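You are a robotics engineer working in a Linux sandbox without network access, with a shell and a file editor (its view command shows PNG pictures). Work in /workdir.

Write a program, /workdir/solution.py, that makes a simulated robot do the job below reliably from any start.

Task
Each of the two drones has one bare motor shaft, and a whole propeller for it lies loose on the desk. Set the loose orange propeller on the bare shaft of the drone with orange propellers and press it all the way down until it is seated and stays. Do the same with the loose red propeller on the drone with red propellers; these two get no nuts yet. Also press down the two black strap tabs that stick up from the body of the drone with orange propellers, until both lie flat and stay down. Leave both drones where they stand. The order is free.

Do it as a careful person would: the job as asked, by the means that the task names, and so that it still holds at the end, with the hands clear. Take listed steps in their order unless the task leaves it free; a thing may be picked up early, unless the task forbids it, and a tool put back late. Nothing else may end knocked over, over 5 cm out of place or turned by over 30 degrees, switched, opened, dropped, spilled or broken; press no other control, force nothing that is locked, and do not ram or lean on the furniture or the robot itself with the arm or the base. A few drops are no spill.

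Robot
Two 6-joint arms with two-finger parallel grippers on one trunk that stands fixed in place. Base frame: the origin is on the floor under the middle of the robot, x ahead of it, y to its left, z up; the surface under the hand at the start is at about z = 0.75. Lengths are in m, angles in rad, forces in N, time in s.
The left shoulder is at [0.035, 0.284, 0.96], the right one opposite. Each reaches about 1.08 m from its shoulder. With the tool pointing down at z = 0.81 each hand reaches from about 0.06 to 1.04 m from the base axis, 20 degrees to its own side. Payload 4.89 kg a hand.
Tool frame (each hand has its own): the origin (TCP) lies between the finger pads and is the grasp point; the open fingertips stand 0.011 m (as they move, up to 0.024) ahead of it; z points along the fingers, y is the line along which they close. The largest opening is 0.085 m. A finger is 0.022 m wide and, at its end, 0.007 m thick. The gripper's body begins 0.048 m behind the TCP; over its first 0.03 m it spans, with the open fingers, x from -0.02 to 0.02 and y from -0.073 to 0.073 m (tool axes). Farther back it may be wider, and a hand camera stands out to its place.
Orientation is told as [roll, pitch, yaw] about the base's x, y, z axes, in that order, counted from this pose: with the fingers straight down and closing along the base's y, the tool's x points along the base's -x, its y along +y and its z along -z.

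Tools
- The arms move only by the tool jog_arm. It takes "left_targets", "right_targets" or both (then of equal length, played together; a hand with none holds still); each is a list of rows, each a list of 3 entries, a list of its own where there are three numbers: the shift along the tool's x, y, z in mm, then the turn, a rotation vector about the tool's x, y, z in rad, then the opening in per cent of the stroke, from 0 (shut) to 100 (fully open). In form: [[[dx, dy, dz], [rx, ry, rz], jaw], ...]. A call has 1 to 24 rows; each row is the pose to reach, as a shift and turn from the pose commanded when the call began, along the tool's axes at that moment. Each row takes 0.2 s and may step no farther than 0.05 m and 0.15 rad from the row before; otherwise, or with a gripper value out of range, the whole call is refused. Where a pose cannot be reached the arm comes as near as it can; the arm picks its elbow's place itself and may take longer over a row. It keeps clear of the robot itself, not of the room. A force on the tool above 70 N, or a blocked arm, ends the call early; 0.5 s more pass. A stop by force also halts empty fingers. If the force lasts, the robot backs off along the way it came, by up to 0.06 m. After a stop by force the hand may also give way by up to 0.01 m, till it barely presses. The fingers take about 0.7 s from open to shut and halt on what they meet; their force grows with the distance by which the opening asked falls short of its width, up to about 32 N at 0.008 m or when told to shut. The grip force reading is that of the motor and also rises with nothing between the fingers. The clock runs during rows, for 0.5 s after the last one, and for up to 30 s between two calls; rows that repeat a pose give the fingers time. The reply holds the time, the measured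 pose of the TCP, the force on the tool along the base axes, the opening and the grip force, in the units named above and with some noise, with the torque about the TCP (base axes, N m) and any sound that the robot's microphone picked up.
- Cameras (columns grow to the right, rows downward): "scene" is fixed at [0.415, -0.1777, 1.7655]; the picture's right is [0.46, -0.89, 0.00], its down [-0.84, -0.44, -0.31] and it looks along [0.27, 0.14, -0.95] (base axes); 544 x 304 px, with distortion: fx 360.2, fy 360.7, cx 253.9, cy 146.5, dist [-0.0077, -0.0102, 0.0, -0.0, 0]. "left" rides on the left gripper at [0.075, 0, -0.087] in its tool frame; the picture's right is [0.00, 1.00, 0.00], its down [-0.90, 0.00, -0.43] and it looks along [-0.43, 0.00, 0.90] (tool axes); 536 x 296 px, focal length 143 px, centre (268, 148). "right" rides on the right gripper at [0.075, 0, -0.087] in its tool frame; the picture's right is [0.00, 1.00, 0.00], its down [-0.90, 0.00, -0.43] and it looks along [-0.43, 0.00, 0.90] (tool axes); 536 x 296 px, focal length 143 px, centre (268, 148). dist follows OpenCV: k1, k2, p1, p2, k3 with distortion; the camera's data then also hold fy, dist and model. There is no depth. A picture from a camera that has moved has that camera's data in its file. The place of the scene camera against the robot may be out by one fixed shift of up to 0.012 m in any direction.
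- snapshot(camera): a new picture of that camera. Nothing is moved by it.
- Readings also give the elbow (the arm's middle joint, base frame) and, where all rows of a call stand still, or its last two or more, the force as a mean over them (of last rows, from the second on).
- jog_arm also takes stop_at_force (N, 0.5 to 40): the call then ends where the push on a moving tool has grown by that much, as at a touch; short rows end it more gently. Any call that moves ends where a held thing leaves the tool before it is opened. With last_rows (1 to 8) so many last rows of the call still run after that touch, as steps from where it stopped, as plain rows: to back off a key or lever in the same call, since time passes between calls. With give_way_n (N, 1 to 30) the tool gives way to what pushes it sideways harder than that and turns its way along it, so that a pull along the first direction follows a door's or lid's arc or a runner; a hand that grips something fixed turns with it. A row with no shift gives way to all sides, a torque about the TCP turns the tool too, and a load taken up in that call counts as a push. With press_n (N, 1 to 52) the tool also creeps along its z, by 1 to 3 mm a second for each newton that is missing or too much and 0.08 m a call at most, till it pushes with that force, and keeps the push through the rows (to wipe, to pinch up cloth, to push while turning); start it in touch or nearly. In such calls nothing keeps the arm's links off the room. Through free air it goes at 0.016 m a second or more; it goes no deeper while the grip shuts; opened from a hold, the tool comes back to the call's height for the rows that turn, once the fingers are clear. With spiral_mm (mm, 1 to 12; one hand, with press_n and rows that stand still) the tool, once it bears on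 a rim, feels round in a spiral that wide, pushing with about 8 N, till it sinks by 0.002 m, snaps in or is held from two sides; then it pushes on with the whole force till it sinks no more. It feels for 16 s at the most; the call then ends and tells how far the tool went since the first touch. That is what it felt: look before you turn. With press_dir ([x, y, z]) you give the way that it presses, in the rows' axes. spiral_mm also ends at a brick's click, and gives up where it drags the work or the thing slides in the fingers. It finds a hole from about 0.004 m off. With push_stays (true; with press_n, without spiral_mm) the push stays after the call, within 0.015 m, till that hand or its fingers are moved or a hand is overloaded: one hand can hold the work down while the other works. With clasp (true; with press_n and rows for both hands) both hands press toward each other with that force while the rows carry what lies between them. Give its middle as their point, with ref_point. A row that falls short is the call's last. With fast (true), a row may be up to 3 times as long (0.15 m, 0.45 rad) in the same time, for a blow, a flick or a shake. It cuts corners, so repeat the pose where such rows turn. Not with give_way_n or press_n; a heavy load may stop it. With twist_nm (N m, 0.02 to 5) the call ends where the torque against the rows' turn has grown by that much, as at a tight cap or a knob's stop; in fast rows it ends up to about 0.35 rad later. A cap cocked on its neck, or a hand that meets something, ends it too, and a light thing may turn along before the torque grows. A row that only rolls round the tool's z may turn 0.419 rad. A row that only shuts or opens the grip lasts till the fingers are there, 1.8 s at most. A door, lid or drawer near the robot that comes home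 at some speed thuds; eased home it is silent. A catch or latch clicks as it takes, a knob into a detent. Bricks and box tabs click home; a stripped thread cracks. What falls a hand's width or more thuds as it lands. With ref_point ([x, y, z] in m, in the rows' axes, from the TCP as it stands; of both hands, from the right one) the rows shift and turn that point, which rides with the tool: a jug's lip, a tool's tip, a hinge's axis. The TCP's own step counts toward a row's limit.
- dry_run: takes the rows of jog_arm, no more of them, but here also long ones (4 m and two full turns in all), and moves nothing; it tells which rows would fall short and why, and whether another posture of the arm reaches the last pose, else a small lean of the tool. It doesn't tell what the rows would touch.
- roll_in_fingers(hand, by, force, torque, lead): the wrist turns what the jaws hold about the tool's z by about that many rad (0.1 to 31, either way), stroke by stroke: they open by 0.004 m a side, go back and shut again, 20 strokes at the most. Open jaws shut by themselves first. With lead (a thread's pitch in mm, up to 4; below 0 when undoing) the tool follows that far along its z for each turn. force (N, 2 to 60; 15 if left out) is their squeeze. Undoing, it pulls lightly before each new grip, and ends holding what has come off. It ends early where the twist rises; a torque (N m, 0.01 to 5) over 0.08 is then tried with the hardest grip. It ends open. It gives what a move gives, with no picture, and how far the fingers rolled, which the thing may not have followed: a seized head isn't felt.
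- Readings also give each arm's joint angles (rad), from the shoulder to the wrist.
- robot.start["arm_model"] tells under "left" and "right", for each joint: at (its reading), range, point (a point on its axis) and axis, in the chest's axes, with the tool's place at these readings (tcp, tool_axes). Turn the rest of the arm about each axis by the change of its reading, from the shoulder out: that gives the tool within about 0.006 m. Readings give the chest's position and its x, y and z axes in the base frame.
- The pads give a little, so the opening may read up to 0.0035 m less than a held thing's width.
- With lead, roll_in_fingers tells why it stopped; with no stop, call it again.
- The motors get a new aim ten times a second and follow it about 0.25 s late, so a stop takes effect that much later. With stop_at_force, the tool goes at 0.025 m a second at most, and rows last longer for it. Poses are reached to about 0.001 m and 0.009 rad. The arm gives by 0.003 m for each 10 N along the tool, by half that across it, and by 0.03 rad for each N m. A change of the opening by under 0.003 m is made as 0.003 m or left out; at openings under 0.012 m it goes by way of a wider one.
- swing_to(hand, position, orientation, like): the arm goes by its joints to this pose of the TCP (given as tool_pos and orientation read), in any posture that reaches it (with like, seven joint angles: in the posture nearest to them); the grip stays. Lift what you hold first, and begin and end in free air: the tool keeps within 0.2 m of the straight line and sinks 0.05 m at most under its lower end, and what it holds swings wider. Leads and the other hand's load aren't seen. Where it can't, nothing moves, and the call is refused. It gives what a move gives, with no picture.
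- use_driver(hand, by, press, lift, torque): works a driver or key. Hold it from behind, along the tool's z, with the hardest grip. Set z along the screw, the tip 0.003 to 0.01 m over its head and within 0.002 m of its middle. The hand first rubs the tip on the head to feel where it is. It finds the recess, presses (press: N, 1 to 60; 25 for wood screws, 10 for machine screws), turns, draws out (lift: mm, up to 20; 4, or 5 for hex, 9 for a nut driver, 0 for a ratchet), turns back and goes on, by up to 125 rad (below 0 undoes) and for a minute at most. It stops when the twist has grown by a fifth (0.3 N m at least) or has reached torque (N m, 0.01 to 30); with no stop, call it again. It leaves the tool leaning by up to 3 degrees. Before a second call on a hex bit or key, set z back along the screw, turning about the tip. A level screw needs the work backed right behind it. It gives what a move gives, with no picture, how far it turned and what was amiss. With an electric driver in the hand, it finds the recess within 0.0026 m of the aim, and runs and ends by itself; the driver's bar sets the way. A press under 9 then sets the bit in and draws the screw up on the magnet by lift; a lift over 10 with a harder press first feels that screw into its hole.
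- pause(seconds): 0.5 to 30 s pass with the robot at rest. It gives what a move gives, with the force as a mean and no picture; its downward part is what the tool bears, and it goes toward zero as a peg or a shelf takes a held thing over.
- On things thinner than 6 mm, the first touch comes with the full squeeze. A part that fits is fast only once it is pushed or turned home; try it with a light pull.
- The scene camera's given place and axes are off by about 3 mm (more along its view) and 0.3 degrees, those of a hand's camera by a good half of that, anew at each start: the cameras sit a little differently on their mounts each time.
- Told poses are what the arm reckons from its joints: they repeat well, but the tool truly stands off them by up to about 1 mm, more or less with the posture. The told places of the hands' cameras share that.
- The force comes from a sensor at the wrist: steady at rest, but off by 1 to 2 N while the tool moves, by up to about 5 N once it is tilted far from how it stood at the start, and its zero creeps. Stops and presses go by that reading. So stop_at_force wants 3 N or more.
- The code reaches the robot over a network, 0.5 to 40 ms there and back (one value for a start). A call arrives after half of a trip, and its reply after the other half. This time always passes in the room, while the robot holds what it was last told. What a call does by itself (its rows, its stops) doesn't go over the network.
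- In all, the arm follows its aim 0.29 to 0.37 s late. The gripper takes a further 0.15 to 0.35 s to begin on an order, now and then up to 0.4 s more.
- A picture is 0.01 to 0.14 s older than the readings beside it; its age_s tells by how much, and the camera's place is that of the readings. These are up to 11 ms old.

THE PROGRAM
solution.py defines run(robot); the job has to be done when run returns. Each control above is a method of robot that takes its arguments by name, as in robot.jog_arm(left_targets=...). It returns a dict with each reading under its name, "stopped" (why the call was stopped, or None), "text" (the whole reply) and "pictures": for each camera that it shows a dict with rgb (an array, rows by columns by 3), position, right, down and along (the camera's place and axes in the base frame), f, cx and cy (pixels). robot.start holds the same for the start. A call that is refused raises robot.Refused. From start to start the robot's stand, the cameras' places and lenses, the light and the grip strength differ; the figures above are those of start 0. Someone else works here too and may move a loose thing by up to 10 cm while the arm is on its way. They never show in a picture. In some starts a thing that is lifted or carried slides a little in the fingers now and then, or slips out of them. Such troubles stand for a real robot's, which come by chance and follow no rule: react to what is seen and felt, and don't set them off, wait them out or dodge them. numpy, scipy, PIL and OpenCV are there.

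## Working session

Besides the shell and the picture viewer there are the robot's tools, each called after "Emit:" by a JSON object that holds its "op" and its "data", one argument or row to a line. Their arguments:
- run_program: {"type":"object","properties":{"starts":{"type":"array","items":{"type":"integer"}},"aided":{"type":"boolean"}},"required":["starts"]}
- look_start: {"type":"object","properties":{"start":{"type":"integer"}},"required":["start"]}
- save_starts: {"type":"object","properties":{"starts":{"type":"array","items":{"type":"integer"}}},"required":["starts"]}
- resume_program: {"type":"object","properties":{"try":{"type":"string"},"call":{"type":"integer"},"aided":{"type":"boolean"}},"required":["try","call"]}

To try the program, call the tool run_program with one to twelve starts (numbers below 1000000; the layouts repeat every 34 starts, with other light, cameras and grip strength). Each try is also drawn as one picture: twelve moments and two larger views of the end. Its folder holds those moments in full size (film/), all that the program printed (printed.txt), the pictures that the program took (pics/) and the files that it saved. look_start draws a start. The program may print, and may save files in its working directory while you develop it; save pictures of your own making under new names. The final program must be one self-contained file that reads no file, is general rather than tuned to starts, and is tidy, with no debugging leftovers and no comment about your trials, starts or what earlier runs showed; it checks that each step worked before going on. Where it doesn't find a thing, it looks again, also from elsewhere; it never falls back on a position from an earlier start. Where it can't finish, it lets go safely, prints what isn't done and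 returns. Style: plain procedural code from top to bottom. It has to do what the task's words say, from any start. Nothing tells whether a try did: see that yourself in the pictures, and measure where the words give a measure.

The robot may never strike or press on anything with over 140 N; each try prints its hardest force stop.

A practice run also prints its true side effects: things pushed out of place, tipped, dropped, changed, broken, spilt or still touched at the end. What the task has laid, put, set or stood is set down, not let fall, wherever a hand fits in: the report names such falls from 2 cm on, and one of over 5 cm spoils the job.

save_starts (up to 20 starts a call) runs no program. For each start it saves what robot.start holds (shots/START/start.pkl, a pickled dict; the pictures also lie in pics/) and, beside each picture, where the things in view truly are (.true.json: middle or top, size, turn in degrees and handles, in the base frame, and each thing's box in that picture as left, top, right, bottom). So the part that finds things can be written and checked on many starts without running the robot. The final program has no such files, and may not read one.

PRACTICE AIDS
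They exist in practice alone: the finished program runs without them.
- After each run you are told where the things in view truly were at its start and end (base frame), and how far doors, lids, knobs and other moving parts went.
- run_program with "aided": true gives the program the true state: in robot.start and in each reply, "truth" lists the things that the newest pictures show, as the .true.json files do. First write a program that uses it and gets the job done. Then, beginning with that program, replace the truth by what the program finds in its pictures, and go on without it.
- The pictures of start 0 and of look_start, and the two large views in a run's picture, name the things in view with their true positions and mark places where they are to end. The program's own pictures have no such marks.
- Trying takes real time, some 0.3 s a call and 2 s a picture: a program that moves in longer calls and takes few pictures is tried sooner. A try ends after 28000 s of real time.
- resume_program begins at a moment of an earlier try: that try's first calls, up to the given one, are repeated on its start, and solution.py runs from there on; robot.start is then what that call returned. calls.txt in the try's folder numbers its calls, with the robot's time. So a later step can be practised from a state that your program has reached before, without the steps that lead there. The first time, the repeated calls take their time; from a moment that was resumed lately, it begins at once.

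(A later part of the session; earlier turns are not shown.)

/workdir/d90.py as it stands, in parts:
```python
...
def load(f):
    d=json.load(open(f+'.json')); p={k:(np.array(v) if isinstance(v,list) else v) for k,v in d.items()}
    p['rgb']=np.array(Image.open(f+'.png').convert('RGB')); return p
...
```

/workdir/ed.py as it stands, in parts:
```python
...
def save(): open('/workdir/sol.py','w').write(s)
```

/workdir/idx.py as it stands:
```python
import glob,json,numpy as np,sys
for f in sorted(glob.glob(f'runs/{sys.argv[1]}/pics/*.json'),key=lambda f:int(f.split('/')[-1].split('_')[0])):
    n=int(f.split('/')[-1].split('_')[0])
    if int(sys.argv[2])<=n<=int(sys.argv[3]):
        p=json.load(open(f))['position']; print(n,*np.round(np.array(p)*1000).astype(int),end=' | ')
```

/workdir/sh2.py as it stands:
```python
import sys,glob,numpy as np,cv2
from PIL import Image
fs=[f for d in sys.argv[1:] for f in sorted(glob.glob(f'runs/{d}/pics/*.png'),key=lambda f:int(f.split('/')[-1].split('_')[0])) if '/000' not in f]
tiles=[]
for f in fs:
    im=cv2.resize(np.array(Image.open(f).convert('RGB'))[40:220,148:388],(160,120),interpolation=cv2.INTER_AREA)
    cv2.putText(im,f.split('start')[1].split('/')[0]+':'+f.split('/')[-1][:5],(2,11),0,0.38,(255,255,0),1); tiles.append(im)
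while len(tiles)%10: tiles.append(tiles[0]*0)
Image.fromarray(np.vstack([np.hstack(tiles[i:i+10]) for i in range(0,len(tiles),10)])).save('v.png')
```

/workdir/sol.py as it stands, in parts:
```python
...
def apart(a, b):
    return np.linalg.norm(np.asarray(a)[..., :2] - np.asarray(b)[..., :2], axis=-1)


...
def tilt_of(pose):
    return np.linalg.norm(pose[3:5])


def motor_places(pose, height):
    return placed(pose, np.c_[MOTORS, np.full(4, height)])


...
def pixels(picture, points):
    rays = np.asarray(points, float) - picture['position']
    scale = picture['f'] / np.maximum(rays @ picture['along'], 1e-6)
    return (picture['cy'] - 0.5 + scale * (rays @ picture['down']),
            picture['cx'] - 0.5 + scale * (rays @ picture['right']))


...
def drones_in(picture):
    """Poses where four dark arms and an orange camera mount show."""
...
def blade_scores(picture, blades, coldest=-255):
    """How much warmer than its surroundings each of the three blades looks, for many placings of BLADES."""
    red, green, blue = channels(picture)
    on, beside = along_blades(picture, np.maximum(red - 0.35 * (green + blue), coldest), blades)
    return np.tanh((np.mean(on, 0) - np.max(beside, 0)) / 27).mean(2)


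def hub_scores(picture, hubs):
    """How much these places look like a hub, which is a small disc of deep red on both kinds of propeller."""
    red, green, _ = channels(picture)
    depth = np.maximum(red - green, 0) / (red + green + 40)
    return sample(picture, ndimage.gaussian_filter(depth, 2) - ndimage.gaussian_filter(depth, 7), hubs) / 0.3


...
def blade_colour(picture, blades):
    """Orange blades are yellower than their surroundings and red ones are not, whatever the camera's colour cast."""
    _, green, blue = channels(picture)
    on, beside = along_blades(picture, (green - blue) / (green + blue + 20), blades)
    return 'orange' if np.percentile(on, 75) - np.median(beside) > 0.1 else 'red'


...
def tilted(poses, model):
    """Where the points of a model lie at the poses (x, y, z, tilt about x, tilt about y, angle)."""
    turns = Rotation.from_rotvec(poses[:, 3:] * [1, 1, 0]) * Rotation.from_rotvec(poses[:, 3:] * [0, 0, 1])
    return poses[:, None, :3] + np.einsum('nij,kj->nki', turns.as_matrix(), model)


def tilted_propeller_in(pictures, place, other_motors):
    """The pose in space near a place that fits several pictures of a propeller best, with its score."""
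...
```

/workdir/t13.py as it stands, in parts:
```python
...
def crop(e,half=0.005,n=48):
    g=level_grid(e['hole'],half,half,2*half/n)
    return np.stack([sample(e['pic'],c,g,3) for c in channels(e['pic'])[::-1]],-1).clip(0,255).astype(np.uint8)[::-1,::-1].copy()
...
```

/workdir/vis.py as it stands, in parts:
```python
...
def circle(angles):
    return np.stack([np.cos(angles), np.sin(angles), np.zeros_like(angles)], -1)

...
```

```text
truly, parts that move: amber drone nose port motor turns from 0 (shut) to 360 (open) degrees: -0 at the start, -0.1 to 1.1 on the way, -0.1 at the end; red drone nose starboard motor turns from 0 (shut) to 360 (open) degrees: 0 at the start, -1.6 to 1.4 on the way, -1.6 at the end; amber drone nose strap tab turns from 0 (shut) to 70 (open) degrees: 70 at the start, -0 to 70 on the way, -0 at the end; amber drone tail strap tab turns from 0 (shut) to 70 (open) degrees: 70 at the start, -0 to 70 on the way, -0 at the end; red drone nose strap tab turns from 0 (shut) to 70 (open) degrees: -0 at the start, -0 to -0 on the way, -0 at the end; red drone nose battery strap slides from -3 (shut) to 3 (open) mm: -0 at the start, -0 to -0 on the way, -0 at the end; red drone nose port motor turns from 0 (shut) to 360 (open) degrees: 0.3 at the start, 0.3 to 0.3 on the way, 0.3 at the end; red drone tail battery strap slides from -3 (shut) to 3 (open) mm: -0 at the start, -0.1 to -0 on the way, -0.1 at the end
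Both propellers are seated and both tabs lie flat.

start 118: the program ran to its end; ended at 296 s after 184 calls; force stops 0; side effects: none; picture: runs/110_start118/film.png
truly, at the start (base frame, m): amber drone nose port motor middle [0.745, -0.255, 0.776], turned to -0.0 degrees (shut 0.0, open 360.0); red drone nose starboard motor middle [0.765, 0.159, 0.776], turned to 0.0 degrees (shut 0.0, open 360.0); amber drone nose strap tab middle [0.839, -0.125, 0.808], turned to 70.0 degrees (shut 0.0, open 70.0); amber drone tail strap tab middle [0.864, -0.251, 0.817], turned to 70.0 degrees (shut 0.0, open 70.0); red drone nose strap tab middle [0.827, 0.097, 0.796], turned to -0.0 degrees (shut 0.0, open 70.0); red drone nose battery strap middle [0.822, 0.072, 0.79], slid to -0.0 (shut -0.003, open 0.003); red nose port propeller middle [0.74, -0.031, 0.786], turned -89.0 degrees; red-propeller drone middle [0.817, 0.059, 0.777], turned -99.0 degrees; red drone nose port motor middle [0.736, -0.019, 0.775], turned to 0.3 degrees (shut 0.0, open 360.0); red nose starboard propeller middle [0.763, 0.321, 0.754], turned -90.0 degrees; red drone tail battery strap middle [0.861, 0.04, 0.792], slid to -0.0 (shut -0.003, open 0.003); red tail starboard propeller middle [0.894, 0.149, 0.786], turned -90.0 degrees; red drone tail strap tab middle [0.857, 0.015, 0.797], turned to -0.0 degrees (shut 0.0, open 70.0); tied strap bundle middle [0.881, 0.196, 0.77], turned -88.0 degrees; red drone tail starboard motor middle [0.897, 0.137, 0.776], turned to -0.3 degrees (shut 0.0, open 360.0); red drone power socket middle [0.915, 0.049, 0.807], turned to 8.0 degrees (shut -15.0, open 45.0)
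truly, at the end (base frame, m): amber drone nose port motor middle [0.746, -0.257, 0.774], turned to 12.5 degrees (shut 0.0, open 360.0); red drone nose starboard motor middle [0.767, 0.159, 0.776], turned to -5.2 degrees (shut 0.0, open 360.0); amber drone nose strap tab middle [0.832, -0.156, 0.811], turned to -0.0 degrees (shut 0.0, open 70.0); amber drone tail strap tab middle [0.868, -0.217, 0.812], turned to -0.0 degrees (shut 0.0, open 70.0); amber nose port propeller middle [0.742, -0.272, 0.786], turned -100.0 degrees; drone video goggles middle [0.793, -0.642, 0.801], turned -20.0 degrees; propeller nut middle [0.878, -0.276, 0.798], turned -88.0 degrees; amber tail port propeller middle [0.869, -0.27, 0.79], turned -88.0 degrees; red nose starboard propeller middle [0.766, 0.148, 0.786], turned -53.0 degrees; amber drone tail port motor middle [0.879, -0.276, 0.778], turned to -0.0 degrees (shut 0.0, open 360.0); padded pouch middle [0.92, -0.427, 0.77]; amber drone nose battery strap middle [0.829, -0.179, 0.798], slid to 0.0003 (shut -0.003, open 0.003); amber-propeller drone middle [0.824, -0.175, 0.778], turned -97.0 degrees
truly, parts that move: amber drone nose port motor turns from 0 (shut) to 360 (open) degrees: -0 at the start, -0 to 15.1 on the way, 12.5 at the end; red drone nose starboard motor turns from 0 (shut) to 360 (open) degrees: 0 at the start, -5.2 to 0.2 on the way, -5.2 at the end; amber drone nose strap tab turns from 0 (shut) to 70 (open) degrees: 70 at the start, -0 to 70 on the way, -0 at the end; amber drone tail strap tab turns from 0 (shut) to 70 (open) degrees: 70 at the start, -0 to 70 on the way, -0 at the end; red drone nose strap tab turns from 0 (shut) to 70 (open) degrees: -0 at the start, -0 to -0 on the way, -0 at the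 end; red drone nose battery strap slides from -3 (shut) to 3 (open) mm: -0 at the start, -0 to -0 on the way, -0 at the end; red drone nose port motor turns from 0 (shut) to 360 (open) degrees: 0.3 at the start, -0.2 to 0.3 on the way, -0.2 at the end; red drone tail battery strap slides from -3 (shut) to 3 (open) mm: -0 at the start, -0 to -0 on the way, -0 at the end
Both propellers are seated and both tabs lie flat.

start 119: the program ran to its end; ended at 172 s after 100 calls; force stops 0; side effects: none; picture: runs/110_start119/film.png
truly, at the start (base frame, m): amber drone nose port motor middle [0.695, -0.155, 0.776], turned to -0.0 degrees (shut 0.0, open 360.0); red drone nose starboard motor middle [0.715, 0.259, 0.776], turned to 0.0 degrees (shut 0.0, open 360.0); amber drone nose strap tab middle [0.789, -0.025, 0.808], turned to 70.0 degrees (shut 0.0, open 70.0); amber drone tail strap tab middle [0.814, -0.151, 0.817], turned to 70.0 degrees (shut 0.0, open 70.0); amber nose port propeller middle [0.7, -0.346, 0.757], turned -90.0 degrees; drone video goggles middle [0.743, -0.542, 0.801], turned -20.0 degrees; padded pouch middle [0.87, -0.327, 0.77]; propeller nut middle [0.686, 0.08, 0.793], turned -89.0 degrees; red nose port propeller middle [0.69, 0.069, 0.786], turned -89.0 degrees; amber tail port propeller middle [0.818, -0.171, 0.788], turned -90.0 degrees; red drone nose port motor middle [0.686, 0.081, 0.775], turned to 0.3 degrees (shut 0.0, open 360.0); amber drone tail port motor middle [0.827, -0.178, 0.776], turned to -0.0 degrees (shut 0.0, open 360.0); speaker volume knob middle [0.95, -0.354, 0.777], turned to 130.0 degrees (shut 0.0, open 270.0); propeller nut middle [0.723, 0.026, 0.795], turned -90.0 degrees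; amber nose starboard propeller middle [0.727, 0.038, 0.788], turned -90.0 degrees; red drone nose battery strap middle [0.772, 0.172, 0.79], slid to -0.0 (shut -0.003, open 0.003)
truly, at the end (base frame, m): amber drone nose port motor middle [0.696, -0.157, 0.774], turned to -7.8 degrees (shut 0.0, open 360.0); red drone nose starboard motor middle [0.716, 0.259, 0.776], turned to -2.9 degrees (shut 0.0, open 360.0); amber drone nose strap tab middle [0.782, -0.056, 0.811], turned to -0.0 degrees (shut 0.0, open 70.0); amber drone tail strap tab middle [0.819, -0.117, 0.812], turned to -0.0 degrees (shut 0.0, open 70.0); drone video goggles middle [0.743, -0.542, 0.801], turned -20.0 degrees; red nose starboard propeller middle [0.716, 0.248, 0.786], turned -54.0 degrees; tied strap bundle middle [0.831, 0.297, 0.77], turned -88.0 degrees; red drone nose strap tab middle [0.777, 0.197, 0.796], turned to -0.0 degrees (shut 0.0, open 70.0); amber nose port propeller middle [0.692, -0.172, 0.786], turned -103.0 degrees; padded pouch middle [0.87, -0.327, 0.77]; red drone nose battery strap middle [0.773, 0.172, 0.79], slid to -0.0 (shut -0.003, open 0.003); red tail starboard propeller middle [0.845, 0.248, 0.786], turned -90.0 degrees; yellow battery plug middle [0.899, 0.474, 0.754], turned -180.0 degrees; red drone tail starboard motor middle [0.848, 0.236, 0.776], turned to 0.4 degrees (shut 0.0, open 360.0); yellow battery black lead middle [0.893, 0.548, 0.758]; red-propeller drone middle [0.767, 0.159, 0.777], turned -100.0 degrees
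truly, parts that move: amber drone nose port motor turns from 0 (shut) to 360 (open) degrees: -0 at the start, -7.8 to -0 on the way, -7.8 at the end; red drone nose starboard motor turns from 0 (shut) to 360 (open) degrees: 0 at the start, -3.5 to 0 on the way, -2.9 at the end; amber drone nose strap tab turns from 0 (shut) to 70 (open) degrees: 70 at the start, -0 to 70 on the way, -0 at the end; amber drone tail strap tab turns from 0 (shut) to 70 (open) degrees: 70 at the start, -0 to 70 on the way, -0 at the end; red drone nose port motor turns from 0 (shut) to 360 (open) degrees: 0.3 at the start, 0.3 to 0.3 on the way, 0.3 at the end; amber drone tail port motor turns from 0 (shut) to 360 (open) degrees: -0 at the start, -0 to -0 on the way, -0 at the end; speaker volume knob turns from 0 (shut) to 270 (open) degrees: 130 at the start, 130 to 130 on the way, 130 at the end; red drone nose battery strap slides from -3 (shut) to 3 (open) mm: -0 at the start, -0 to -0 on the way, -0 at the end
Both propellers are seated and both tabs lie flat.

start 120: the program ran to its end; ended at 178 s after 112 calls; force stops 0; side effects: none; picture: runs/110_start120/film.png
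truly, at the start (base frame, m): amber drone nose port motor middle [0.745, -0.205, 0.776], turned to -0.0 degrees (shut 0.0, open 360.0); red drone nose starboard motor middle [0.765, 0.209, 0.776], turned to 0.0 degrees (shut 0.0, open 360.0); amber drone nose strap tab middle [0.839, -0.075, 0.808], turned to 70.0 degrees (shut 0.0, open 70.0); amber drone tail strap tab middle [0.864, -0.201, 0.817], turned to 70.0 degrees (shut 0.0, open 70.0); red nose port propeller middle [0.74, 0.019, 0.786], turned -89.0 degrees; red drone nose port motor middle [0.736, 0.031, 0.775], turned to 0.3 degrees (shut 0.0, open 360.0); amber nose port propeller middle [0.75, -0.396, 0.757], turned -90.0 degrees; red drone nose strap tab middle [0.827, 0.147, 0.796], turned to -0.0 degrees (shut 0.0, open 70.0); red drone nose battery strap middle [0.822, 0.122, 0.79], slid to -0.0 (shut -0.003, open 0.003); amber nose starboard propeller middle [0.777, -0.012, 0.788], turned -90.0 degrees; red-propeller drone middle [0.817, 0.109, 0.777], turned -99.0 degrees; amber drone nose starboard motor middle [0.773, -0.024, 0.776], turned to -0.1 degrees (shut 0.0, open 360.0); amber drone nose battery strap middle [0.831, -0.13, 0.797], slid to -0.0 (shut -0.003, open 0.003); red drone tail strap tab middle [0.857, 0.065, 0.797], turned to -0.0 degrees (shut 0.0, open 70.0); red drone tail battery strap middle [0.861, 0.09, 0.792], slid to -0.0 (shut -0.003, open 0.003); amber-propeller drone middle [0.825, -0.126, 0.777], turned -99.0 degrees
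truly, at the end (base frame, m): amber drone nose port motor middle [0.746, -0.206, 0.774], turned to 2.6 degrees (shut 0.0, open 360.0); red drone nose starboard motor middle [0.766, 0.209, 0.776], turned to -3.5 degrees (shut 0.0, open 360.0); amber drone nose strap tab middle [0.833, -0.106, 0.811], turned to -0.0 degrees (shut 0.0, open 70.0); amber drone tail strap tab middle [0.869, -0.167, 0.812], turned to -0.0 degrees (shut 0.0, open 70.0); drone video goggles middle [0.793, -0.592, 0.801], turned -20.0 degrees; amber nose port propeller middle [0.741, -0.221, 0.786], turned -103.0 degrees; red nose starboard propeller middle [0.766, 0.198, 0.786], turned -56.0 degrees; padded pouch middle [0.92, -0.377, 0.77]; propeller nut middle [0.878, -0.226, 0.798], turned -89.0 degrees; amber tail port propeller middle [0.869, -0.219, 0.79], turned -89.0 degrees; tied strap bundle middle [0.881, 0.247, 0.77], turned -88.0 degrees; amber drone tail port motor middle [0.879, -0.226, 0.778], turned to -0.0 degrees (shut 0.0, open 360.0)
truly, parts that move: amber drone nose port motor turns from 0 (shut) to 360 (open) degrees: -0 at the start, -0 to 5.4 on the way, 2.6 at the end; red drone nose starboard motor turns from 0 (shut) to 360 (open) degrees: 0 at the start, -4.2 to 0 on the way, -3.5 at the end; amber drone nose strap tab turns from 0 (shut) to 70 (open) degrees: 70 at the start, -0 to 70 on the way, -0 at the end; amber drone tail strap tab turns from 0 (shut) to 70 (open) degrees: 70 at the start, -0 to 70 on the way, -0 at the end; red drone nose port motor turns from 0 (shut) to 360 (open) degrees: 0.3 at the start, 0.3 to 0.3 on the way, 0.3 at the end; red drone nose strap tab turns from 0 (shut) to 70 (open) degrees: -0 at the start, -0 to -0 on the way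, -0 at the end; red drone nose battery strap slides from -3 (shut) to 3 (open) mm: -0 at the start, -0 to -0 on the way, -0 at the end; amber drone nose starboard motor turns from 0 (shut) to 360 (open) degrees: -0.1 at the start, -0.8 to -0.1 on the way, -0.7 at the end
Both propellers are seated and both tabs lie flat.
```

```bash
cd /workdir && python sh2.py 110_start109 && ls runs/110_start109/pics/*.png | wc -l
```

```text
352
```

View /workdir/v.png

```text
read_image /workdir/v.png failed: ret.returncode=1, ret.stderr=b'convert: the picture is 1600x4200 pixels; each side may be at most 4096\n'
```

```bash
cd /workdir && python -c "
from PIL import Image
im=Image.open('v.png'); im.crop((0,0,1600,720)).save('v1.png')"; python idx.py 110_start109 30 330 | fold -w 220 | head -20
```

```text
32 774 -127 1052 | 34 692 -204 1081 | 38 693 -206 949 | 43 691 -374 922 | 46 692 -373 895 | 51 702 -383 909 | 55 695 -205 949 | 65 773 -126 1051 | 68 698 -382 1081 | 70 716 -194 1012 | 72 637 -264 1011 | 75 637 -123 1011
 | 77 709 -228 1012 | 79 629 -296 1011 | 82 630 -157 1011 | 84 781 -451 1082 | 87 702 -194 1011 | 89 622 -264 1010 | 91 623 -124 1012 | 94 619 -250 1081 | 96 778 -200 1081 | 98 761 -36 1082 | 102 780 199 1079 | 104 620 2
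50 1080 | 107 779 450 1081 | 109 772 138 1010 | 111 691 68 1010 | 113 692 208 1011 | 117 773 -128 1052 | 119 697 -382 1081 | 122 719 -194 1012 | 124 637 -264 1012 | 126 638 -124 1012 | 128 708 -227 1010 | 130 629 -297 10
12 | 133 629 -157 1012 | 135 778 -452 1081 | 137 704 -194 1012 | 139 622 -264 1011 | 142 624 -124 1012 | 144 619 -251 1081 | 146 780 -201 1082 | 148 757 -25 1079 | 152 778 199 1081 | 154 620 251 1080 | 156 780 449 1081 |
 160 772 -126 1051 | 162 697 -382 1081 | 164 718 -193 1010 | 166 638 -263 1012 | 169 637 -124 1011 | 171 709 -227 1012 | 173 628 -297 1011 | 175 629 -157 1012 | 177 780 -451 1081 | 180 703 -194 1011 | 182 623 -264 1012 |
 184 624 -125 1013 | 186 619 -250 1081 | 188 779 -200 1081 | 191 760 -33 1081 | 194 778 200 1081 | 196 619 250 1081 | 199 778 450 1081 | 201 773 137 1011 | 203 692 69 1010 | 205 692 209 1010 | 209 773 -129 1050 | 211 697
 -382 1082 | 213 716 -192 1010 | 215 638 -264 1012 | 217 637 -123 1012 | 219 709 -226 1011 | 221 629 -295 1012 | 224 629 -154 1011 | 226 779 -451 1082 | 228 702 -195 1011 | 230 622 -265 1012 | 232 623 -124 1011 | 234 620
 -251 1081 | 237 780 -200 1081 | 239 757 -26 1082 | 242 780 200 1080 | 244 620 250 1081 | 246 780 449 1081 | 249 771 138 1011 | 251 691 67 1010 | 253 691 207 1010 | 256 774 -127 1053 | 258 698 -382 1082 | 260 718 -193 10
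09 | 263 637 -263 1012 | 265 638 -123 1012 | 267 708 -226 1011 | 269 629 -295 1012 | 271 628 -155 1011 | 273 779 -452 1081 | 275 706 -191 1012 | 277 624 -261 1011 | 280 625 -123 1013 | 282 620 -250 1082 | 284 780 -201 10
82 | 286 757 -27 1081 | 289 778 199 1079 | 292 619 250 1081 | 294 778 450 1081 | 296 772 137 1011 | 298 693 69 1011 | 300 691 208 1010 | 303 770 -126 1051 | 306 699 -381 1083 | 308 717 -193 1012 | 310 636 -264 1010 | 312
 638 -123 1012 | 314 708 -225 1012 | 316 627 -296 1010 | 318 627 -156 1011 | 320 779 -451 1081 | 322 704 -194 1012 | 325 623 -264 1010 | 327 623 -126 1011 | 329 620 -250 1082 | 
```

View /workdir/v1.png

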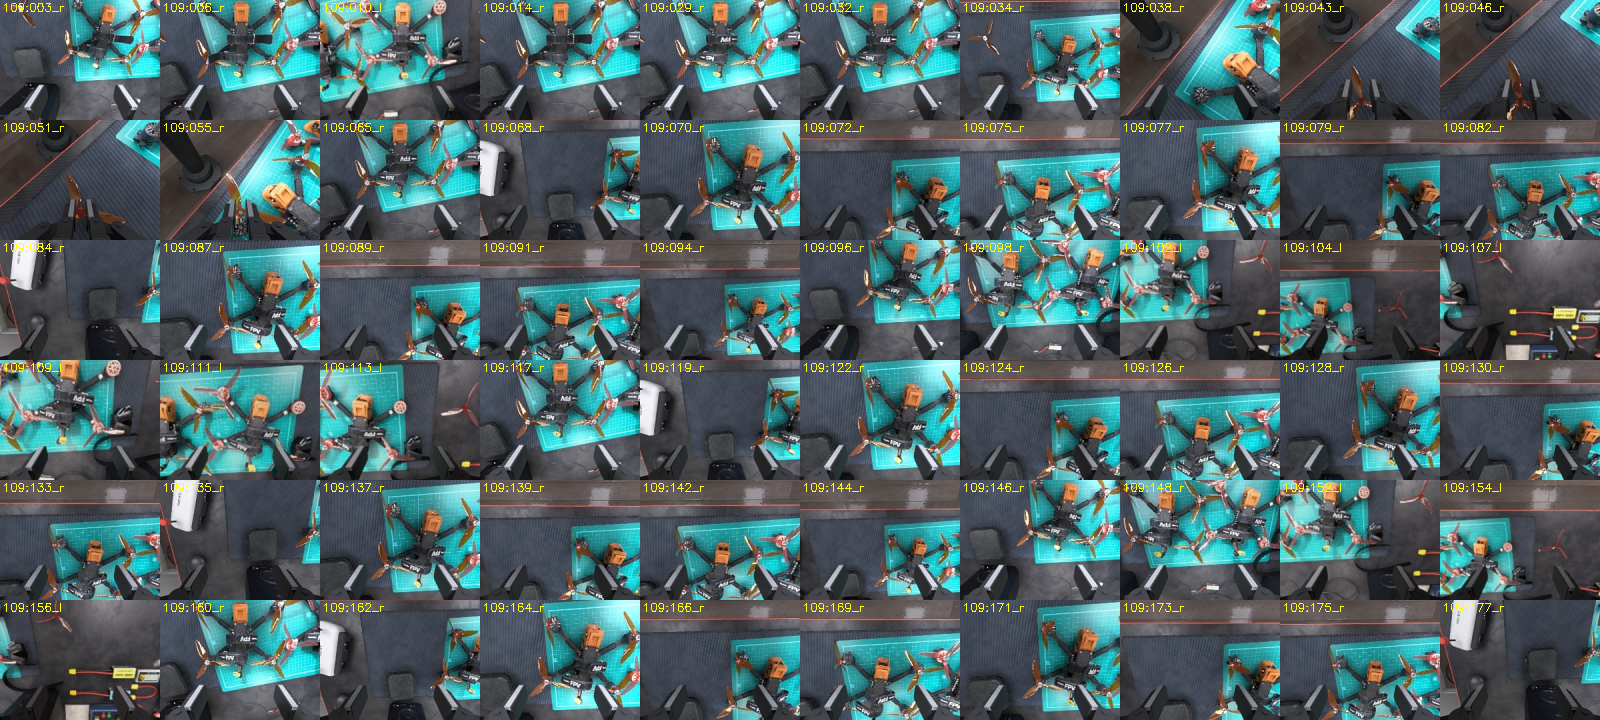

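```bash
cd /workdir && cat > d109.py <<'E'
import numpy as np, final_v10 as S, rp, cv2
from PIL import Image
np.set_printoptions(precision=3, suppress=True)
R='runs/110_start109/pics/'
L=lambda n: rp.load(R+'%03d_right.png'%n)
dp=[q for q,s in S.drones_in(L(65))][0]; ms=S.motor_places(dp,S.MOUNTED_HEIGHT); m=ms[0]; print(dp,m)
rows=[]
for ns in ((70,72,75),(77,79,82),(87,89,91),(122,124,126)):
    ps=[L(n) for n in ns]
    pose,sc=S.tilted_propeller_in(ps,m,ms[1:])
    b=S.tilted(pose[None],S.BLADES)
    print(ns,pose,round(sc,2),round(np.degrees(S.tilt_of(pose))),[S.blade_colour(p,b) for p in ps],[np.round(S.blade_scores(p,b,12)[0],2) for p in ps],[round(float(S.hub_scores(p,pose[None,:3])[0]),2) for p in ps])
    if len(rows)<2:
      t=[]
      for p in ps:
        r,c=S.pixels(p,m); r,c=int(r),int(c); k=5
        im=cv2.resize(p['rgb'][r-45:r+45,c-50:c+50],None,fx=k,fy=k,interpolation=cv2.INTER_CUBIC)
        for rr,cc in zip(*S.pixels(p,np.r_[b[0],pose[None,:3]])): cv2.circle(im,(int((cc-c+50.5)*k),int((rr-r+45.5)*k)),2,(0,0,255) if len(rows) else (255,255,255),-1) if len(rows) else None
        t.append(im)
      rows.append(np.hstack(t))
Image.fromarray(np.vstack(rows)).save('v.png')
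E
python d109.py; sed -n 40,56p runs/110_start109/calls.txt | tr '\n' ';'
```

```text
[ 0.773 -0.127 -0.156] [ 0.693 -0.207  0.788]
(70, 72, 75) [ 0.694 -0.219  0.784  1.171  0.362 -0.225] 0.47 70 ['orange', 'orange', 'orange'] [array([0.46, 0.58, 0.07], dtype=float32), array([0.36, 0.8 , 0.05], dtype=float32), array([0.04, 0.87, 0.46], dtype=float32)] [0.61, 0.5, 0.58]
(77, 79, 82) [ 0.695 -0.219  0.784  1.226  0.449 -0.119] 0.47 75 ['orange', 'orange', 'red'] [array([0.46, 0.93, 0.04], dtype=float32), array([0.49, 0.81, 0.05], dtype=float32), array([0.07, 0.82, 0.31], dtype=float32)] [0.55, 0.46, 0.51]
(87, 89, 91) [ 0.692 -0.218  0.79   1.246  0.323 -0.332] 0.46 74 ['orange', 'orange', 'red'] [array([0.54, 0.87, 0.16], dtype=float32), array([0.38, 0.91, 0.09], dtype=float32), array([-0.03,  0.24,  0.37], dtype=float32)] [0.54, 0.57, 0.62]
(122, 124, 126) [ 0.694 -0.219  0.784  1.167  0.378 -0.188] 0.46 70 ['orange', 'orange', 'orange'] [array([0.48, 0.55, 0.11], dtype=float32), array([0.39, 0.82, 0.06], dtype=float32), array([0.03, 0.9 , 0.45], dtype=float32)] [0.58, 0.42, 0.58]
40 68.6 s snapshot;41 70.0 s jog_arm;42 71.8 s jog_arm;43 72.8 s jog_arm;44 72.8 s snapshot;45 74.1 s jog_arm;46 75.1 s jog_arm;47 77.0 s jog_arm;48 78.4 s jog_arm;49 80.4 s jog_arm;50 82.2 s jog_arm;51 84.8 s jog_arm;52 84.8 s snapshot;53 87.3 s jog_arm;54 87.3 s snapshot;55 89.7 s jog_arm;56 89.7 s snapshot;
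```

View /workdir/v.png

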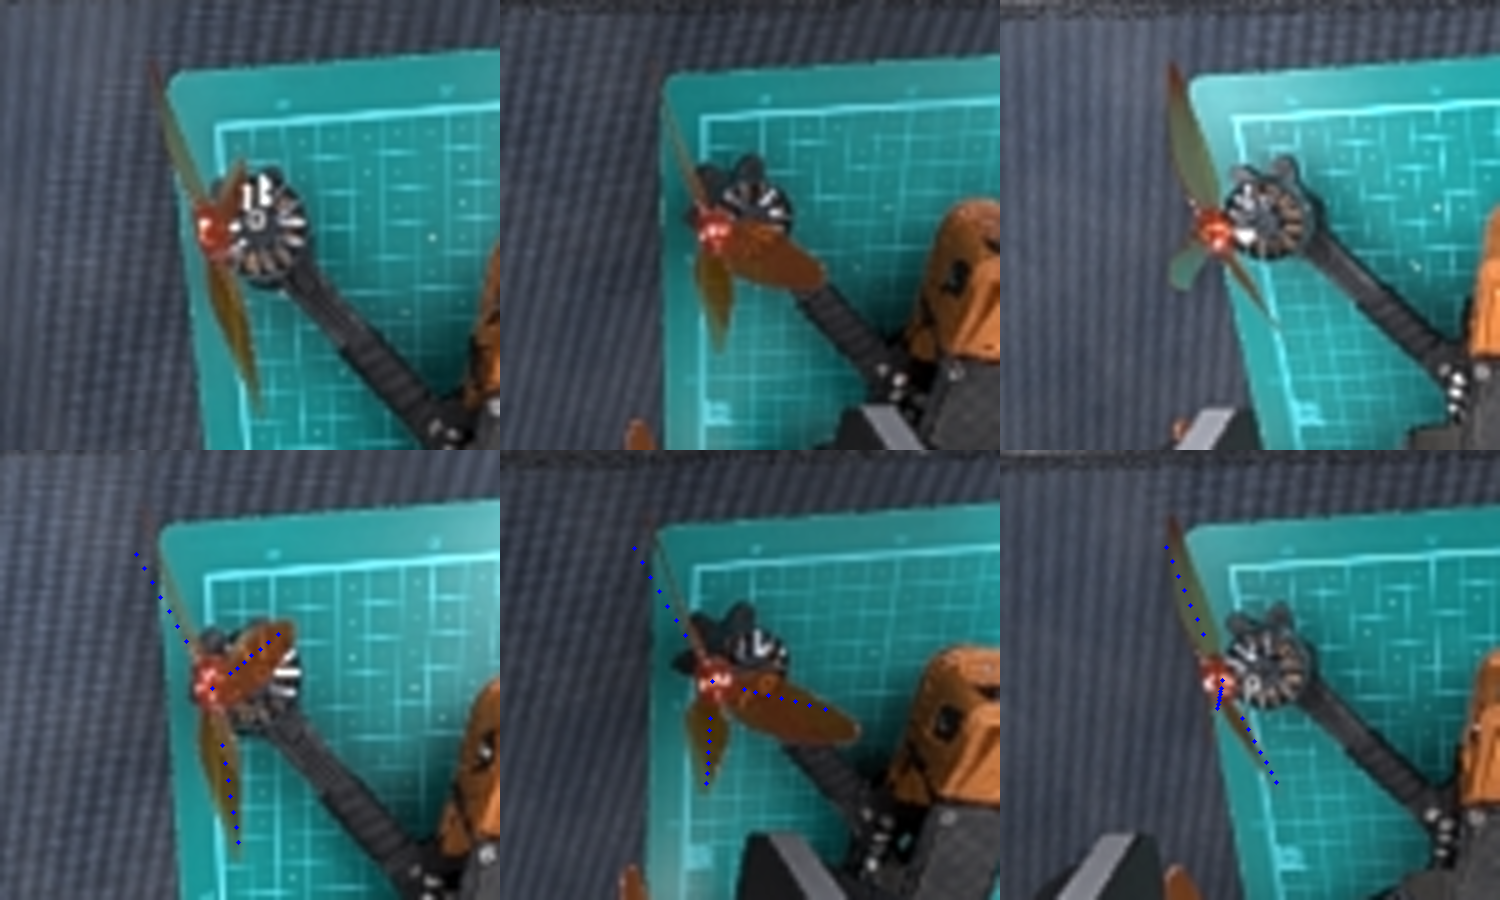

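```bash
cd /workdir && cat triples.py; cat evtri2.py; ls *.pkl; cat e207.py
```

```text
import re,glob,json,pickle,numpy as np
out=[]
for run in sorted(glob.glob('runs/04[3-7]*')+glob.glob('runs/05[017]*')+glob.glob('runs/06[458]*')):
    try: lines=open(run+'/log.txt').read().split('\n')
    except FileNotFoundError: continue
    if not any('tilted' in l for l in lines): continue
    fs=sorted(glob.glob(run+'/pics/*.json'),key=lambda f:int(f.split('/')[-1].split('_')[0]))
    ps=[(f[:-5],np.array(json.load(open(f))['position'])) for f in fs if 'scene' not in f and 'true' not in f]
    ps=[p for p in ps if abs(p[1][2]-1.01)<0.004]
    tr=[];i=0
    while i+2<len(ps):
        a,b,c=(ps[i+k][1] for k in range(3))
        if c[1]-b[1]>0.05 and b[1]<a[1]<c[1]+0.01: tr.append(ps[i:i+3]); i+=3
        else: i+=1
    n=sum('tilted' in l for l in lines)
    print(run,n,len(tr))
    if n!=len(tr): continue
    dr={};truth={};k=0
    for j,l in enumerate(lines):
        m=re.match(r'\s+drone \[(.*?)\] \[(.*?)\]',l)
        if m:
            p=np.array(m[1].split(),float); s=np.array(m[2].split(),float)
            if (s>0.45).sum()>=2: dr[p[1]>0]=(p,s)
        m=re.search(r"\(\[(.*?)\], ([-\d.]+), ([-\d.]+),",l)
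        if m:
            p=np.array(m[1].split(','),float); truth[p[1]>0]=(p,float(m[2]),float(m[3]))
        if 'tilted' in l:
            t=tr[k];k+=1
            col=next((re.search(r'propeller (\w+)',x)[1] for x in lines[j:] if x.startswith('  propeller')),None)
            out.append(dict(run=run,pics=[x[0] for x in t],place=(t[1][1]+t[2][1])/2+[0.06,0,0],drones=dict(dr),truth=dict(truth),line=l,colour=col))
pickle.dump(out,open('triples.pkl','wb'));print(len(out))
import pickle,sys,numpy as np,json,time
from scipy import ndimage
from PIL import Image
import importlib; S=importlib.import_module('sol')
def load(p):
    d=json.load(open(p+'.json'))
    d={k:(np.array(v) if isinstance(v,list) else v) for k,v in d.items()}
    d['rgb']=np.array(Image.open(p+'.png').convert('RGB'))
    return d
def variant(pictures, place, other_motors):
    grid = np.stack([S.level_grid(S.at_height(place, height), 0.08, 0.08, 0.002) for height in np.arange(S.LOOSE_HEIGHT, S.STRAP_TOP + 0.01, 0.003)])
    likeness = np.median([S.hub_scores(picture, grid) for picture in pictures], 0)
    peaks = likeness == ndimage.maximum_filter(likeness, (1, 7, 7))
    peaks &= S.apart(grid[..., None, :], other_motors).min(-1) > 0.04
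    hubs = grid[peaks][np.argsort(-likeness[peaks])[:60]]
    dice = np.random.default_rng(0)
    poses = np.c_[np.repeat(hubs, 700, 0), dice.uniform(-1.05, 1.05, (700 * len(hubs), 3))]
    for scale in np.geomspace(1, 0.1, 8):
        blades = S.tilted(poses, S.BLADES)
        h=np.mean([S.hub_scores(p,poses[:,:3]) for p in pictures],0)
        scores = 0.4*h+np.mean([0.6 * S.blade_scores(picture, blades, 12).mean(1) for picture in pictures], 0)
        best = poses[np.argsort(-scores)[:200]]
        changes = dice.normal(size=(20 * len(best), 6)) * [0.0015, 0.0015, 0.003, 0.15, 0.15, 0.1]
        poses = np.r_[best, np.repeat(best, 20, 0) + scale * changes]
    b=best[:1]
    hs=np.array([S.hub_scores(p,b[:,:3])[0] for p in pictures]); bs=np.array([S.blade_scores(p,S.tilted(b,S.BLADES),12)[0] for p in pictures])
    global EXTRA; EXTRA='hub %s bl %s mean %.2f'%(np.round(hs,2),np.round(bs.mean(0),2),scores.max())
    return best[0], 0.4*np.sort(hs)[1:].mean()+0.6*bs.mean()
def others(t):
    ms=[]
    for side,(p,s) in t['drones'].items():
        m=S.motor_places(p,S.MOUNTED_HEIGHT)
        if side==(t['colour']=='red'): m=np.delete(m,0 if False else int(t.get('bare',{}).get(side,np.argmin(s))),0)
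        ms.append(m)
    return np.concatenate(ms)
if __name__=='__main__':
    T=pickle.load(open('triples.pkl','rb')); seen=set(); res=[]
    part=int(sys.argv[1])
    sel=[]
    for t in T:
        sc=float(t['line'].split()[-2])
        key=(t['run'],tuple(np.round(t['place'][:2]/0.01)),round(sc/0.03))
        if key in seen or t['colour'] is None: continue
        seen.add(key)
        if sc<0.64: sel.append(t)
    for t in sel[part::2]:
        pics=[load(p) for p in t['pics']]
        pose,score=variant(pics,t['place'],others(t))
        cols=[S.blade_colour(p,S.tilted(pose[None],S.BLADES)) for p in pics].count(t['colour'])
        tr=t['truth'].get(t['colour']=='red')
        print(t['run'][5:],t['pics'][0].split('/')[-1],t['colour'],t['line'][9:],'| new',np.round(pose[:3],3),round(np.degrees(S.tilt_of(pose))),round(score,2),cols,EXTRA,'| true',None if tr is None else (np.round(tr[0],3),tr[2]),flush=True)
col.pkl
col_rows.pkl
col_trip.pkl
mchk.pkl
mchk3.pkl
triples.pkl
ATTEMPTS = 30
NAME = {'orange': AMBER, 'red': RED}
MOT = {'orange': 'amber drone nose port motor', 'red': 'red drone nose starboard motor'}
class Done(Exception): pass
CUR = {'watch': False}
def drop(arm, over, yaw, drones, pose, grip, colour):
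    d = DROPS.pop(0)
    if d is None:
        put_down(arm, pose, reading(arm, 'orientation')[2], drones); raise Done
    shaft = at_height(over + tool_axes([0, LEAN, yaw]) @ grip, SHAFT_TIP)
    fwd = shaft - pose[:3]; fwd[2] = 0; fwd /= np.linalg.norm(fwd)
    if carry(arm, *peering_at(shaft + d[0] * fwd + d[1] * np.cross(UP, fwd), yaw), drones): log('REAL SLIP')
    set_fingers(arm, 24); rise_to(arm, TRAVEL_HEIGHT)
    look(arm); log('DROP', d, colour, tru(NAME[colour]))
_jog = jog
def jog(arm, shifts, turns=None, **options):
    s = _jog(arm, shifts, turns, **options)
    if CUR['watch']:
        import sys
        f = sys._getframe(1)
        while f.f_code.co_name not in ('slide_clear', 'move_by_blade', 'move_by_hub', 'move_clear'): f = f.f_back
        if reading(arm, 'tool_pos')[2] < TRAVEL_HEIGHT - 0.005 or CUR['m'] is None:
            look(arm); m = np.array(tru(MOT[CUR['colour']])[0])
            moved = 0 if CUR['m'] is None else 1000 * apart(m, CUR['m']); CUR['m'] = m
            log('     %s:%d z %.3f w %.4f %s' % (f.f_code.co_name, f.f_lineno, reading(arm, 'tool_pos')[2], reading(arm, 'grip_width'), 'STOP' if s else ''), tru(NAME[CUR['colour']]), 'MOVED %.0f' % moved if moved > 1.9 else '')
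    return s
_mc = move_clear
def move_clear(arm, pose, place, site, drones, failures):
    CUR.update(watch=True, m=None, colour=site.colour); log('RESCUE')
    _mc(arm, pose, place, site, drones, failures)
    CUR['watch'] = False
_fd = find_drone
def find_drone(arms, colour, drones):
    old = drones[colour].pose if colour in drones else None
    d = _fd(arms, colour, drones)
    if d and old is not None and (apart(d.pose, old) > 0.004 or abs(d.pose[2] - old[2]) > 0.04): log('  DRONE MOVED', np.round(d.pose - old, 3))
    return d
def run(robot):
    arms = setup(robot); drones = {}
    side = 'left' if robot.start['left_orientation'][1] > 0.5 else 'right'
    colour = 'red' if side == 'left' else 'orange'
    p = np.array(robot.start[side + '_tool_pos'])
    arms['left' if side == 'right' else 'right'].parked = True
    find_drone(arms, colour, drones); find_drone(arms, 'red' if colour == 'orange' else 'orange', drones)
    if colour == 'orange': press_tabs(arms, drones)
    bare = int(colour == 'red')
    for failures in range(TRIES):
        site = site_of(drones, colour, bare)
        pose = examine_propeller(arm_for(arms, site.motor), site.motor + 0.02 * heading(site.outward), site) if failures == 0 else find_propeller(arms, site, site.motor + 0.16 * heading(site.outward))
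        log('  propeller', colour, None if pose is None else np.round(pose, 3))
        if pose is None: continue
        if is_open(pose, site): break
        strategy(arm_for(arms, site.motor), pose, site.motor + 0.16 * heading(site.outward), site, drones, failures)
        find_drone(arms, colour, drones)
    print(''.join(l[:125].rstrip()+'\n' for l in open('log.txt') if any(k in l for k in ('MOVED','hub seen','lay_flatter','by hub','  blade [','propeller','STOP'))))
TRIES = 6
def strategy(*a): move_clear(*a)
```

```bash
cd /workdir && cat > steep.py <<'E'
import glob,json,pickle,numpy as np,final_v10 as S,rp
from multiprocessing import Pool
num=lambda f:int(f.split('/')[-1].split('_')[0])
def collect():
    views={}
    for r in pickle.load(open('mchk3.pkl','rb')): views.setdefault(r[0].split('/pics')[0],[]).append((num(r[0]),r[1]))
    for run in glob.glob('runs/110_start109')+glob.glob('runs/110_start11[678]'):
        for f in sorted(glob.glob(run+'/pics/*.png'),key=num)[:30]:
            d=json.load(open(f[:-4]+'.json'))
            if 'scene' not in f and num(f)>0 and abs(d['position'][2]-1.05)<0.006:
                views.setdefault(run,[]).extend((num(f),q) for q,s in S.drones_in(rp.load(f)) if s>0.4 and S.apart(q,d['position'])<0.02)
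    out=[]
    for run,vs in sorted(views.items()):
        fs=sorted((f for f in glob.glob(run+'/pics/*.json') if 'scene' not in f and 'true' not in f),key=num)
        ps=[(f[:-5]+'.png',np.array(json.load(open(f))['position'])) for f in fs]
        ps=[p for p in ps if abs(p[1][2]-1.01)<0.004]; i=0; seen={}
        while i+2<len(ps):
            a,b,c=(ps[i+k][1] for k in range(3))
            if c[1]-b[1]>0.05 and b[1]<a[1]<c[1]+0.01:
                n=num(ps[i][0]); place=(b+c)/2+[0.06,0,0]; dr={}
                for m,q in sorted(vs,key=lambda e:e[0]):
                    if m<n or (q[1]>0) not in dr: dr[bool(q[1]>0)]=q
                last=[q for m,q in sorted(vs,key=lambda e:e[0]) if m<n]
                key=tuple(np.round(place[:2]/0.02)); seen[key]=seen.get(key,0)+1
                if last and len(dr)==2 and seen[key]<=2: out.append(([p[0] for p in ps[i:i+3]],place,dr,bool(last[-1][1]>0)))
                i+=3
            else: i+=1
    return out
def one(t):
    fs,place,dr,red=t
    ms=np.r_[S.motor_places(dr[False],S.MOUNTED_HEIGHT),S.motor_places(dr[True],S.MOUNTED_HEIGHT)]; k=5 if red else 0
    ps=[rp.load(f) for f in fs]; pose,sc=S.tilted_propeller_in(ps,place,np.delete(ms,k,0)); b=S.tilted(pose[None],S.BLADES)
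    return dict(fs=fs,red=red,pose=pose,score=float(sc),motor=ms[k],cols=[S.blade_colour(p,b) for p in ps].count('red' if red else 'orange'),
                hub=np.array([S.hub_scores(p,pose[None,:3])[0] for p in ps]),bl=np.array([S.blade_scores(p,b,12)[0] for p in ps]))
if __name__=='__main__':
    T=collect(); print(len(T),flush=True)
    with Pool(2) as P: res=P.map(one,T,4)
    pickle.dump(res,open('steep.pkl','wb'))
E
export OMP_NUM_THREADS=1 OPENBLAS_NUM_THREADS=1; time python steep.py
```

```text
227
real	3m10.651s
user	5m43.659s
sys	0m16.469s
```

```bash
cd /workdir && cat > steep2.py <<'E'
import pickle,numpy as np,final_v10 as S,rp,cv2
from PIL import Image
res=pickle.load(open('steep.pkl','rb'))
sel=sorted([r for r in res if 0.36<r['score']<0.56 and r['cols']>=1],key=lambda r:r['score']); print(len(sel))
tiles=[]
for r in sel:
    print(r['fs'][0][5:].replace('/pics',''),'%.2f tilt %2.0f z %.3f dmotor %3.0f cols %d hub %.2f/%.2f bl'%(r['score'],np.degrees(S.tilt_of(r['pose'])),r['pose'][2],1000*S.apart(r['pose'],r['motor']),r['cols'],np.median(r['hub']),r['hub'].min()),np.round(r['bl'].mean(0),2))
    p=rp.load(r['fs'][0]); y,x=(int(v) for v in S.pixels(p,r['pose'][:3])); k=2
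    im=cv2.resize(np.pad(p['rgb'],((40,40),(40,40),(0,0)))[y:y+80,x:x+80],None,fx=k,fy=k,interpolation=cv2.INTER_CUBIC)
    for rr,cc in zip(*S.pixels(p,np.r_[S.tilted(r['pose'][None],S.BLADES)[0],r['pose'][None,:3]])): cv2.circle(im,(int((cc-x+40.5)*k),int((rr-y+40.5)*k)),1,(0,0,255),-1)
    cv2.putText(im,'%.2f %s %d'%(r['score'],r['fs'][0].split('/')[1].replace('start',''),np.degrees(S.tilt_of(r['pose']))),(2,12),0,0.42,(255,255,0),1); tiles.append(im)
while len(tiles)%8: tiles.append(tiles[0]*0)
Image.fromarray(np.vstack([np.hstack(tiles[i:i+8]) for i in range(0,len(tiles),8)])).save('v.png')
E
python steep2.py
```

```text
33
074_start1/091_right.png 0.37 tilt 79 z 0.788 dmotor  87 cols 2 hub 0.23/0.12 bl [ 0.98 -0.01  0.36]
086_start5/460_left.png 0.37 tilt 69 z 0.758 dmotor 156 cols 3 hub 0.27/-0.07 bl [0.58 0.36 0.53]
065_start1/223_left.png 0.40 tilt 62 z 0.794 dmotor 180 cols 2 hub 0.05/0.00 bl [0.91 0.85 0.04]
065_start1/287_left.png 0.41 tilt 63 z 0.795 dmotor 176 cols 2 hub 0.05/-0.00 bl [0.91 0.83 0.1 ]
064_start1/218_left.png 0.41 tilt 63 z 0.793 dmotor 177 cols 2 hub 0.07/-0.00 bl [0.86 0.87 0.09]
064_start1/280_left.png 0.42 tilt 64 z 0.791 dmotor 179 cols 2 hub 0.09/-0.00 bl [0.9  0.89 0.05]
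086_start5/214_right.png 0.42 tilt 87 z 0.761 dmotor  67 cols 2 hub 0.36/0.30 bl [0.42 0.62 0.33]
064_start2/247_right.png 0.42 tilt 88 z 0.749 dmotor  97 cols 3 hub 0.31/0.29 bl [ 0.93 -0.1   0.64]
086_start5/223_right.png 0.42 tilt 87 z 0.761 dmotor  65 cols 2 hub 0.35/0.34 bl [0.61 0.34 0.44]
086_start5/199_right.png 0.42 tilt 87 z 0.761 dmotor  66 cols 2 hub 0.38/0.32 bl [0.44 0.59 0.35]
110_start116/111_left.png 0.43 tilt 11 z 0.765 dmotor  28 cols 3 hub 0.37/0.04 bl [0.3  0.59 0.54]
045_start24/132_right.png 0.43 tilt 86 z 0.782 dmotor  89 cols 2 hub 0.41/0.32 bl [0.95 0.07 0.33]
045_start24/099_right.png 0.44 tilt 90 z 0.778 dmotor  90 cols 3 hub 0.34/0.32 bl [0.92 0.44 0.07]
110_start109/137_right.png 0.45 tilt 70 z 0.788 dmotor  12 cols 2 hub 0.61/0.43 bl [0.25 0.69 0.18]
092_start11/052_right.png 0.45 tilt 47 z 0.769 dmotor  49 cols 3 hub 0.13/0.01 bl [0.17 0.9  0.9 ]
065_start1/381_left.png 0.46 tilt 15 z 0.760 dmotor  33 cols 3 hub 0.26/0.11 bl [0.35 0.42 0.81]
092_start11/076_right.png 0.46 tilt 32 z 0.748 dmotor  95 cols 2 hub 0.36/0.27 bl [ 0.96  0.76 -0.09]
110_start109/122_right.png 0.46 tilt 71 z 0.785 dmotor  12 cols 3 hub 0.57/0.44 bl [0.31 0.74 0.2 ]
110_start109/087_right.png 0.46 tilt 74 z 0.790 dmotor  11 cols 2 hub 0.57/0.55 bl [0.29 0.67 0.21]
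064_start1/367_left.png 0.46 tilt 21 z 0.767 dmotor  32 cols 3 hub 0.36/0.05 bl [0.47 0.33 0.81]
110_start109/077_right.png 0.47 tilt 75 z 0.784 dmotor  12 cols 2 hub 0.50/0.46 bl [0.34 0.85 0.13]
069_start2/1673_right.png 0.47 tilt 88 z 0.799 dmotor 264 cols 2 hub 0.37/0.21 bl [0.66 0.58 0.41]
110_start109/070_right.png 0.47 tilt 70 z 0.784 dmotor  12 cols 3 hub 0.59/0.50 bl [0.28 0.75 0.2 ]
110_start109/128_right.png 0.48 tilt 75 z 0.785 dmotor  13 cols 3 hub 0.52/0.45 bl [0.42 0.83 0.12]
092_start9/189_right.png 0.50 tilt 86 z 0.743 dmotor  65 cols 3 hub 0.39/0.33 bl [0.6  0.53 0.59]
065_start1/375_left.png 0.52 tilt 20 z 0.769 dmotor  32 cols 3 hub 0.49/0.44 bl [0.44 0.36 0.82]
043_start1/416_left.png 0.53 tilt 26 z 0.765 dmotor  31 cols 3 hub 0.51/0.41 bl [0.17 0.71 0.79]
065_start1/389_left.png 0.53 tilt 15 z 0.766 dmotor  32 cols 3 hub 0.54/0.47 bl [0.52 0.33 0.61]
092_start11/673_left.png 0.54 tilt 25 z 0.761 dmotor  40 cols 3 hub 0.51/0.06 bl [0.81 0.21 0.9 ]
069_start1/1112_left.png 0.55 tilt 40 z 0.759 dmotor  41 cols 3 hub 0.56/0.48 bl [0.71 0.09 0.78]
043_start1/451_left.png 0.55 tilt 30 z 0.774 dmotor  21 cols 3 hub 0.52/-0.04 bl [0.9  0.31 0.68]
043_start1/430_left.png 0.55 tilt  2 z 0.760 dmotor  34 cols 3 hub 0.48/0.48 bl [0.35 0.57 0.59]
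068_start3/909_left.png 0.56 tilt  8 z 0.760 dmotor  27 cols 3 hub 0.51/0.49 bl [0.15 0.72 0.87]
```

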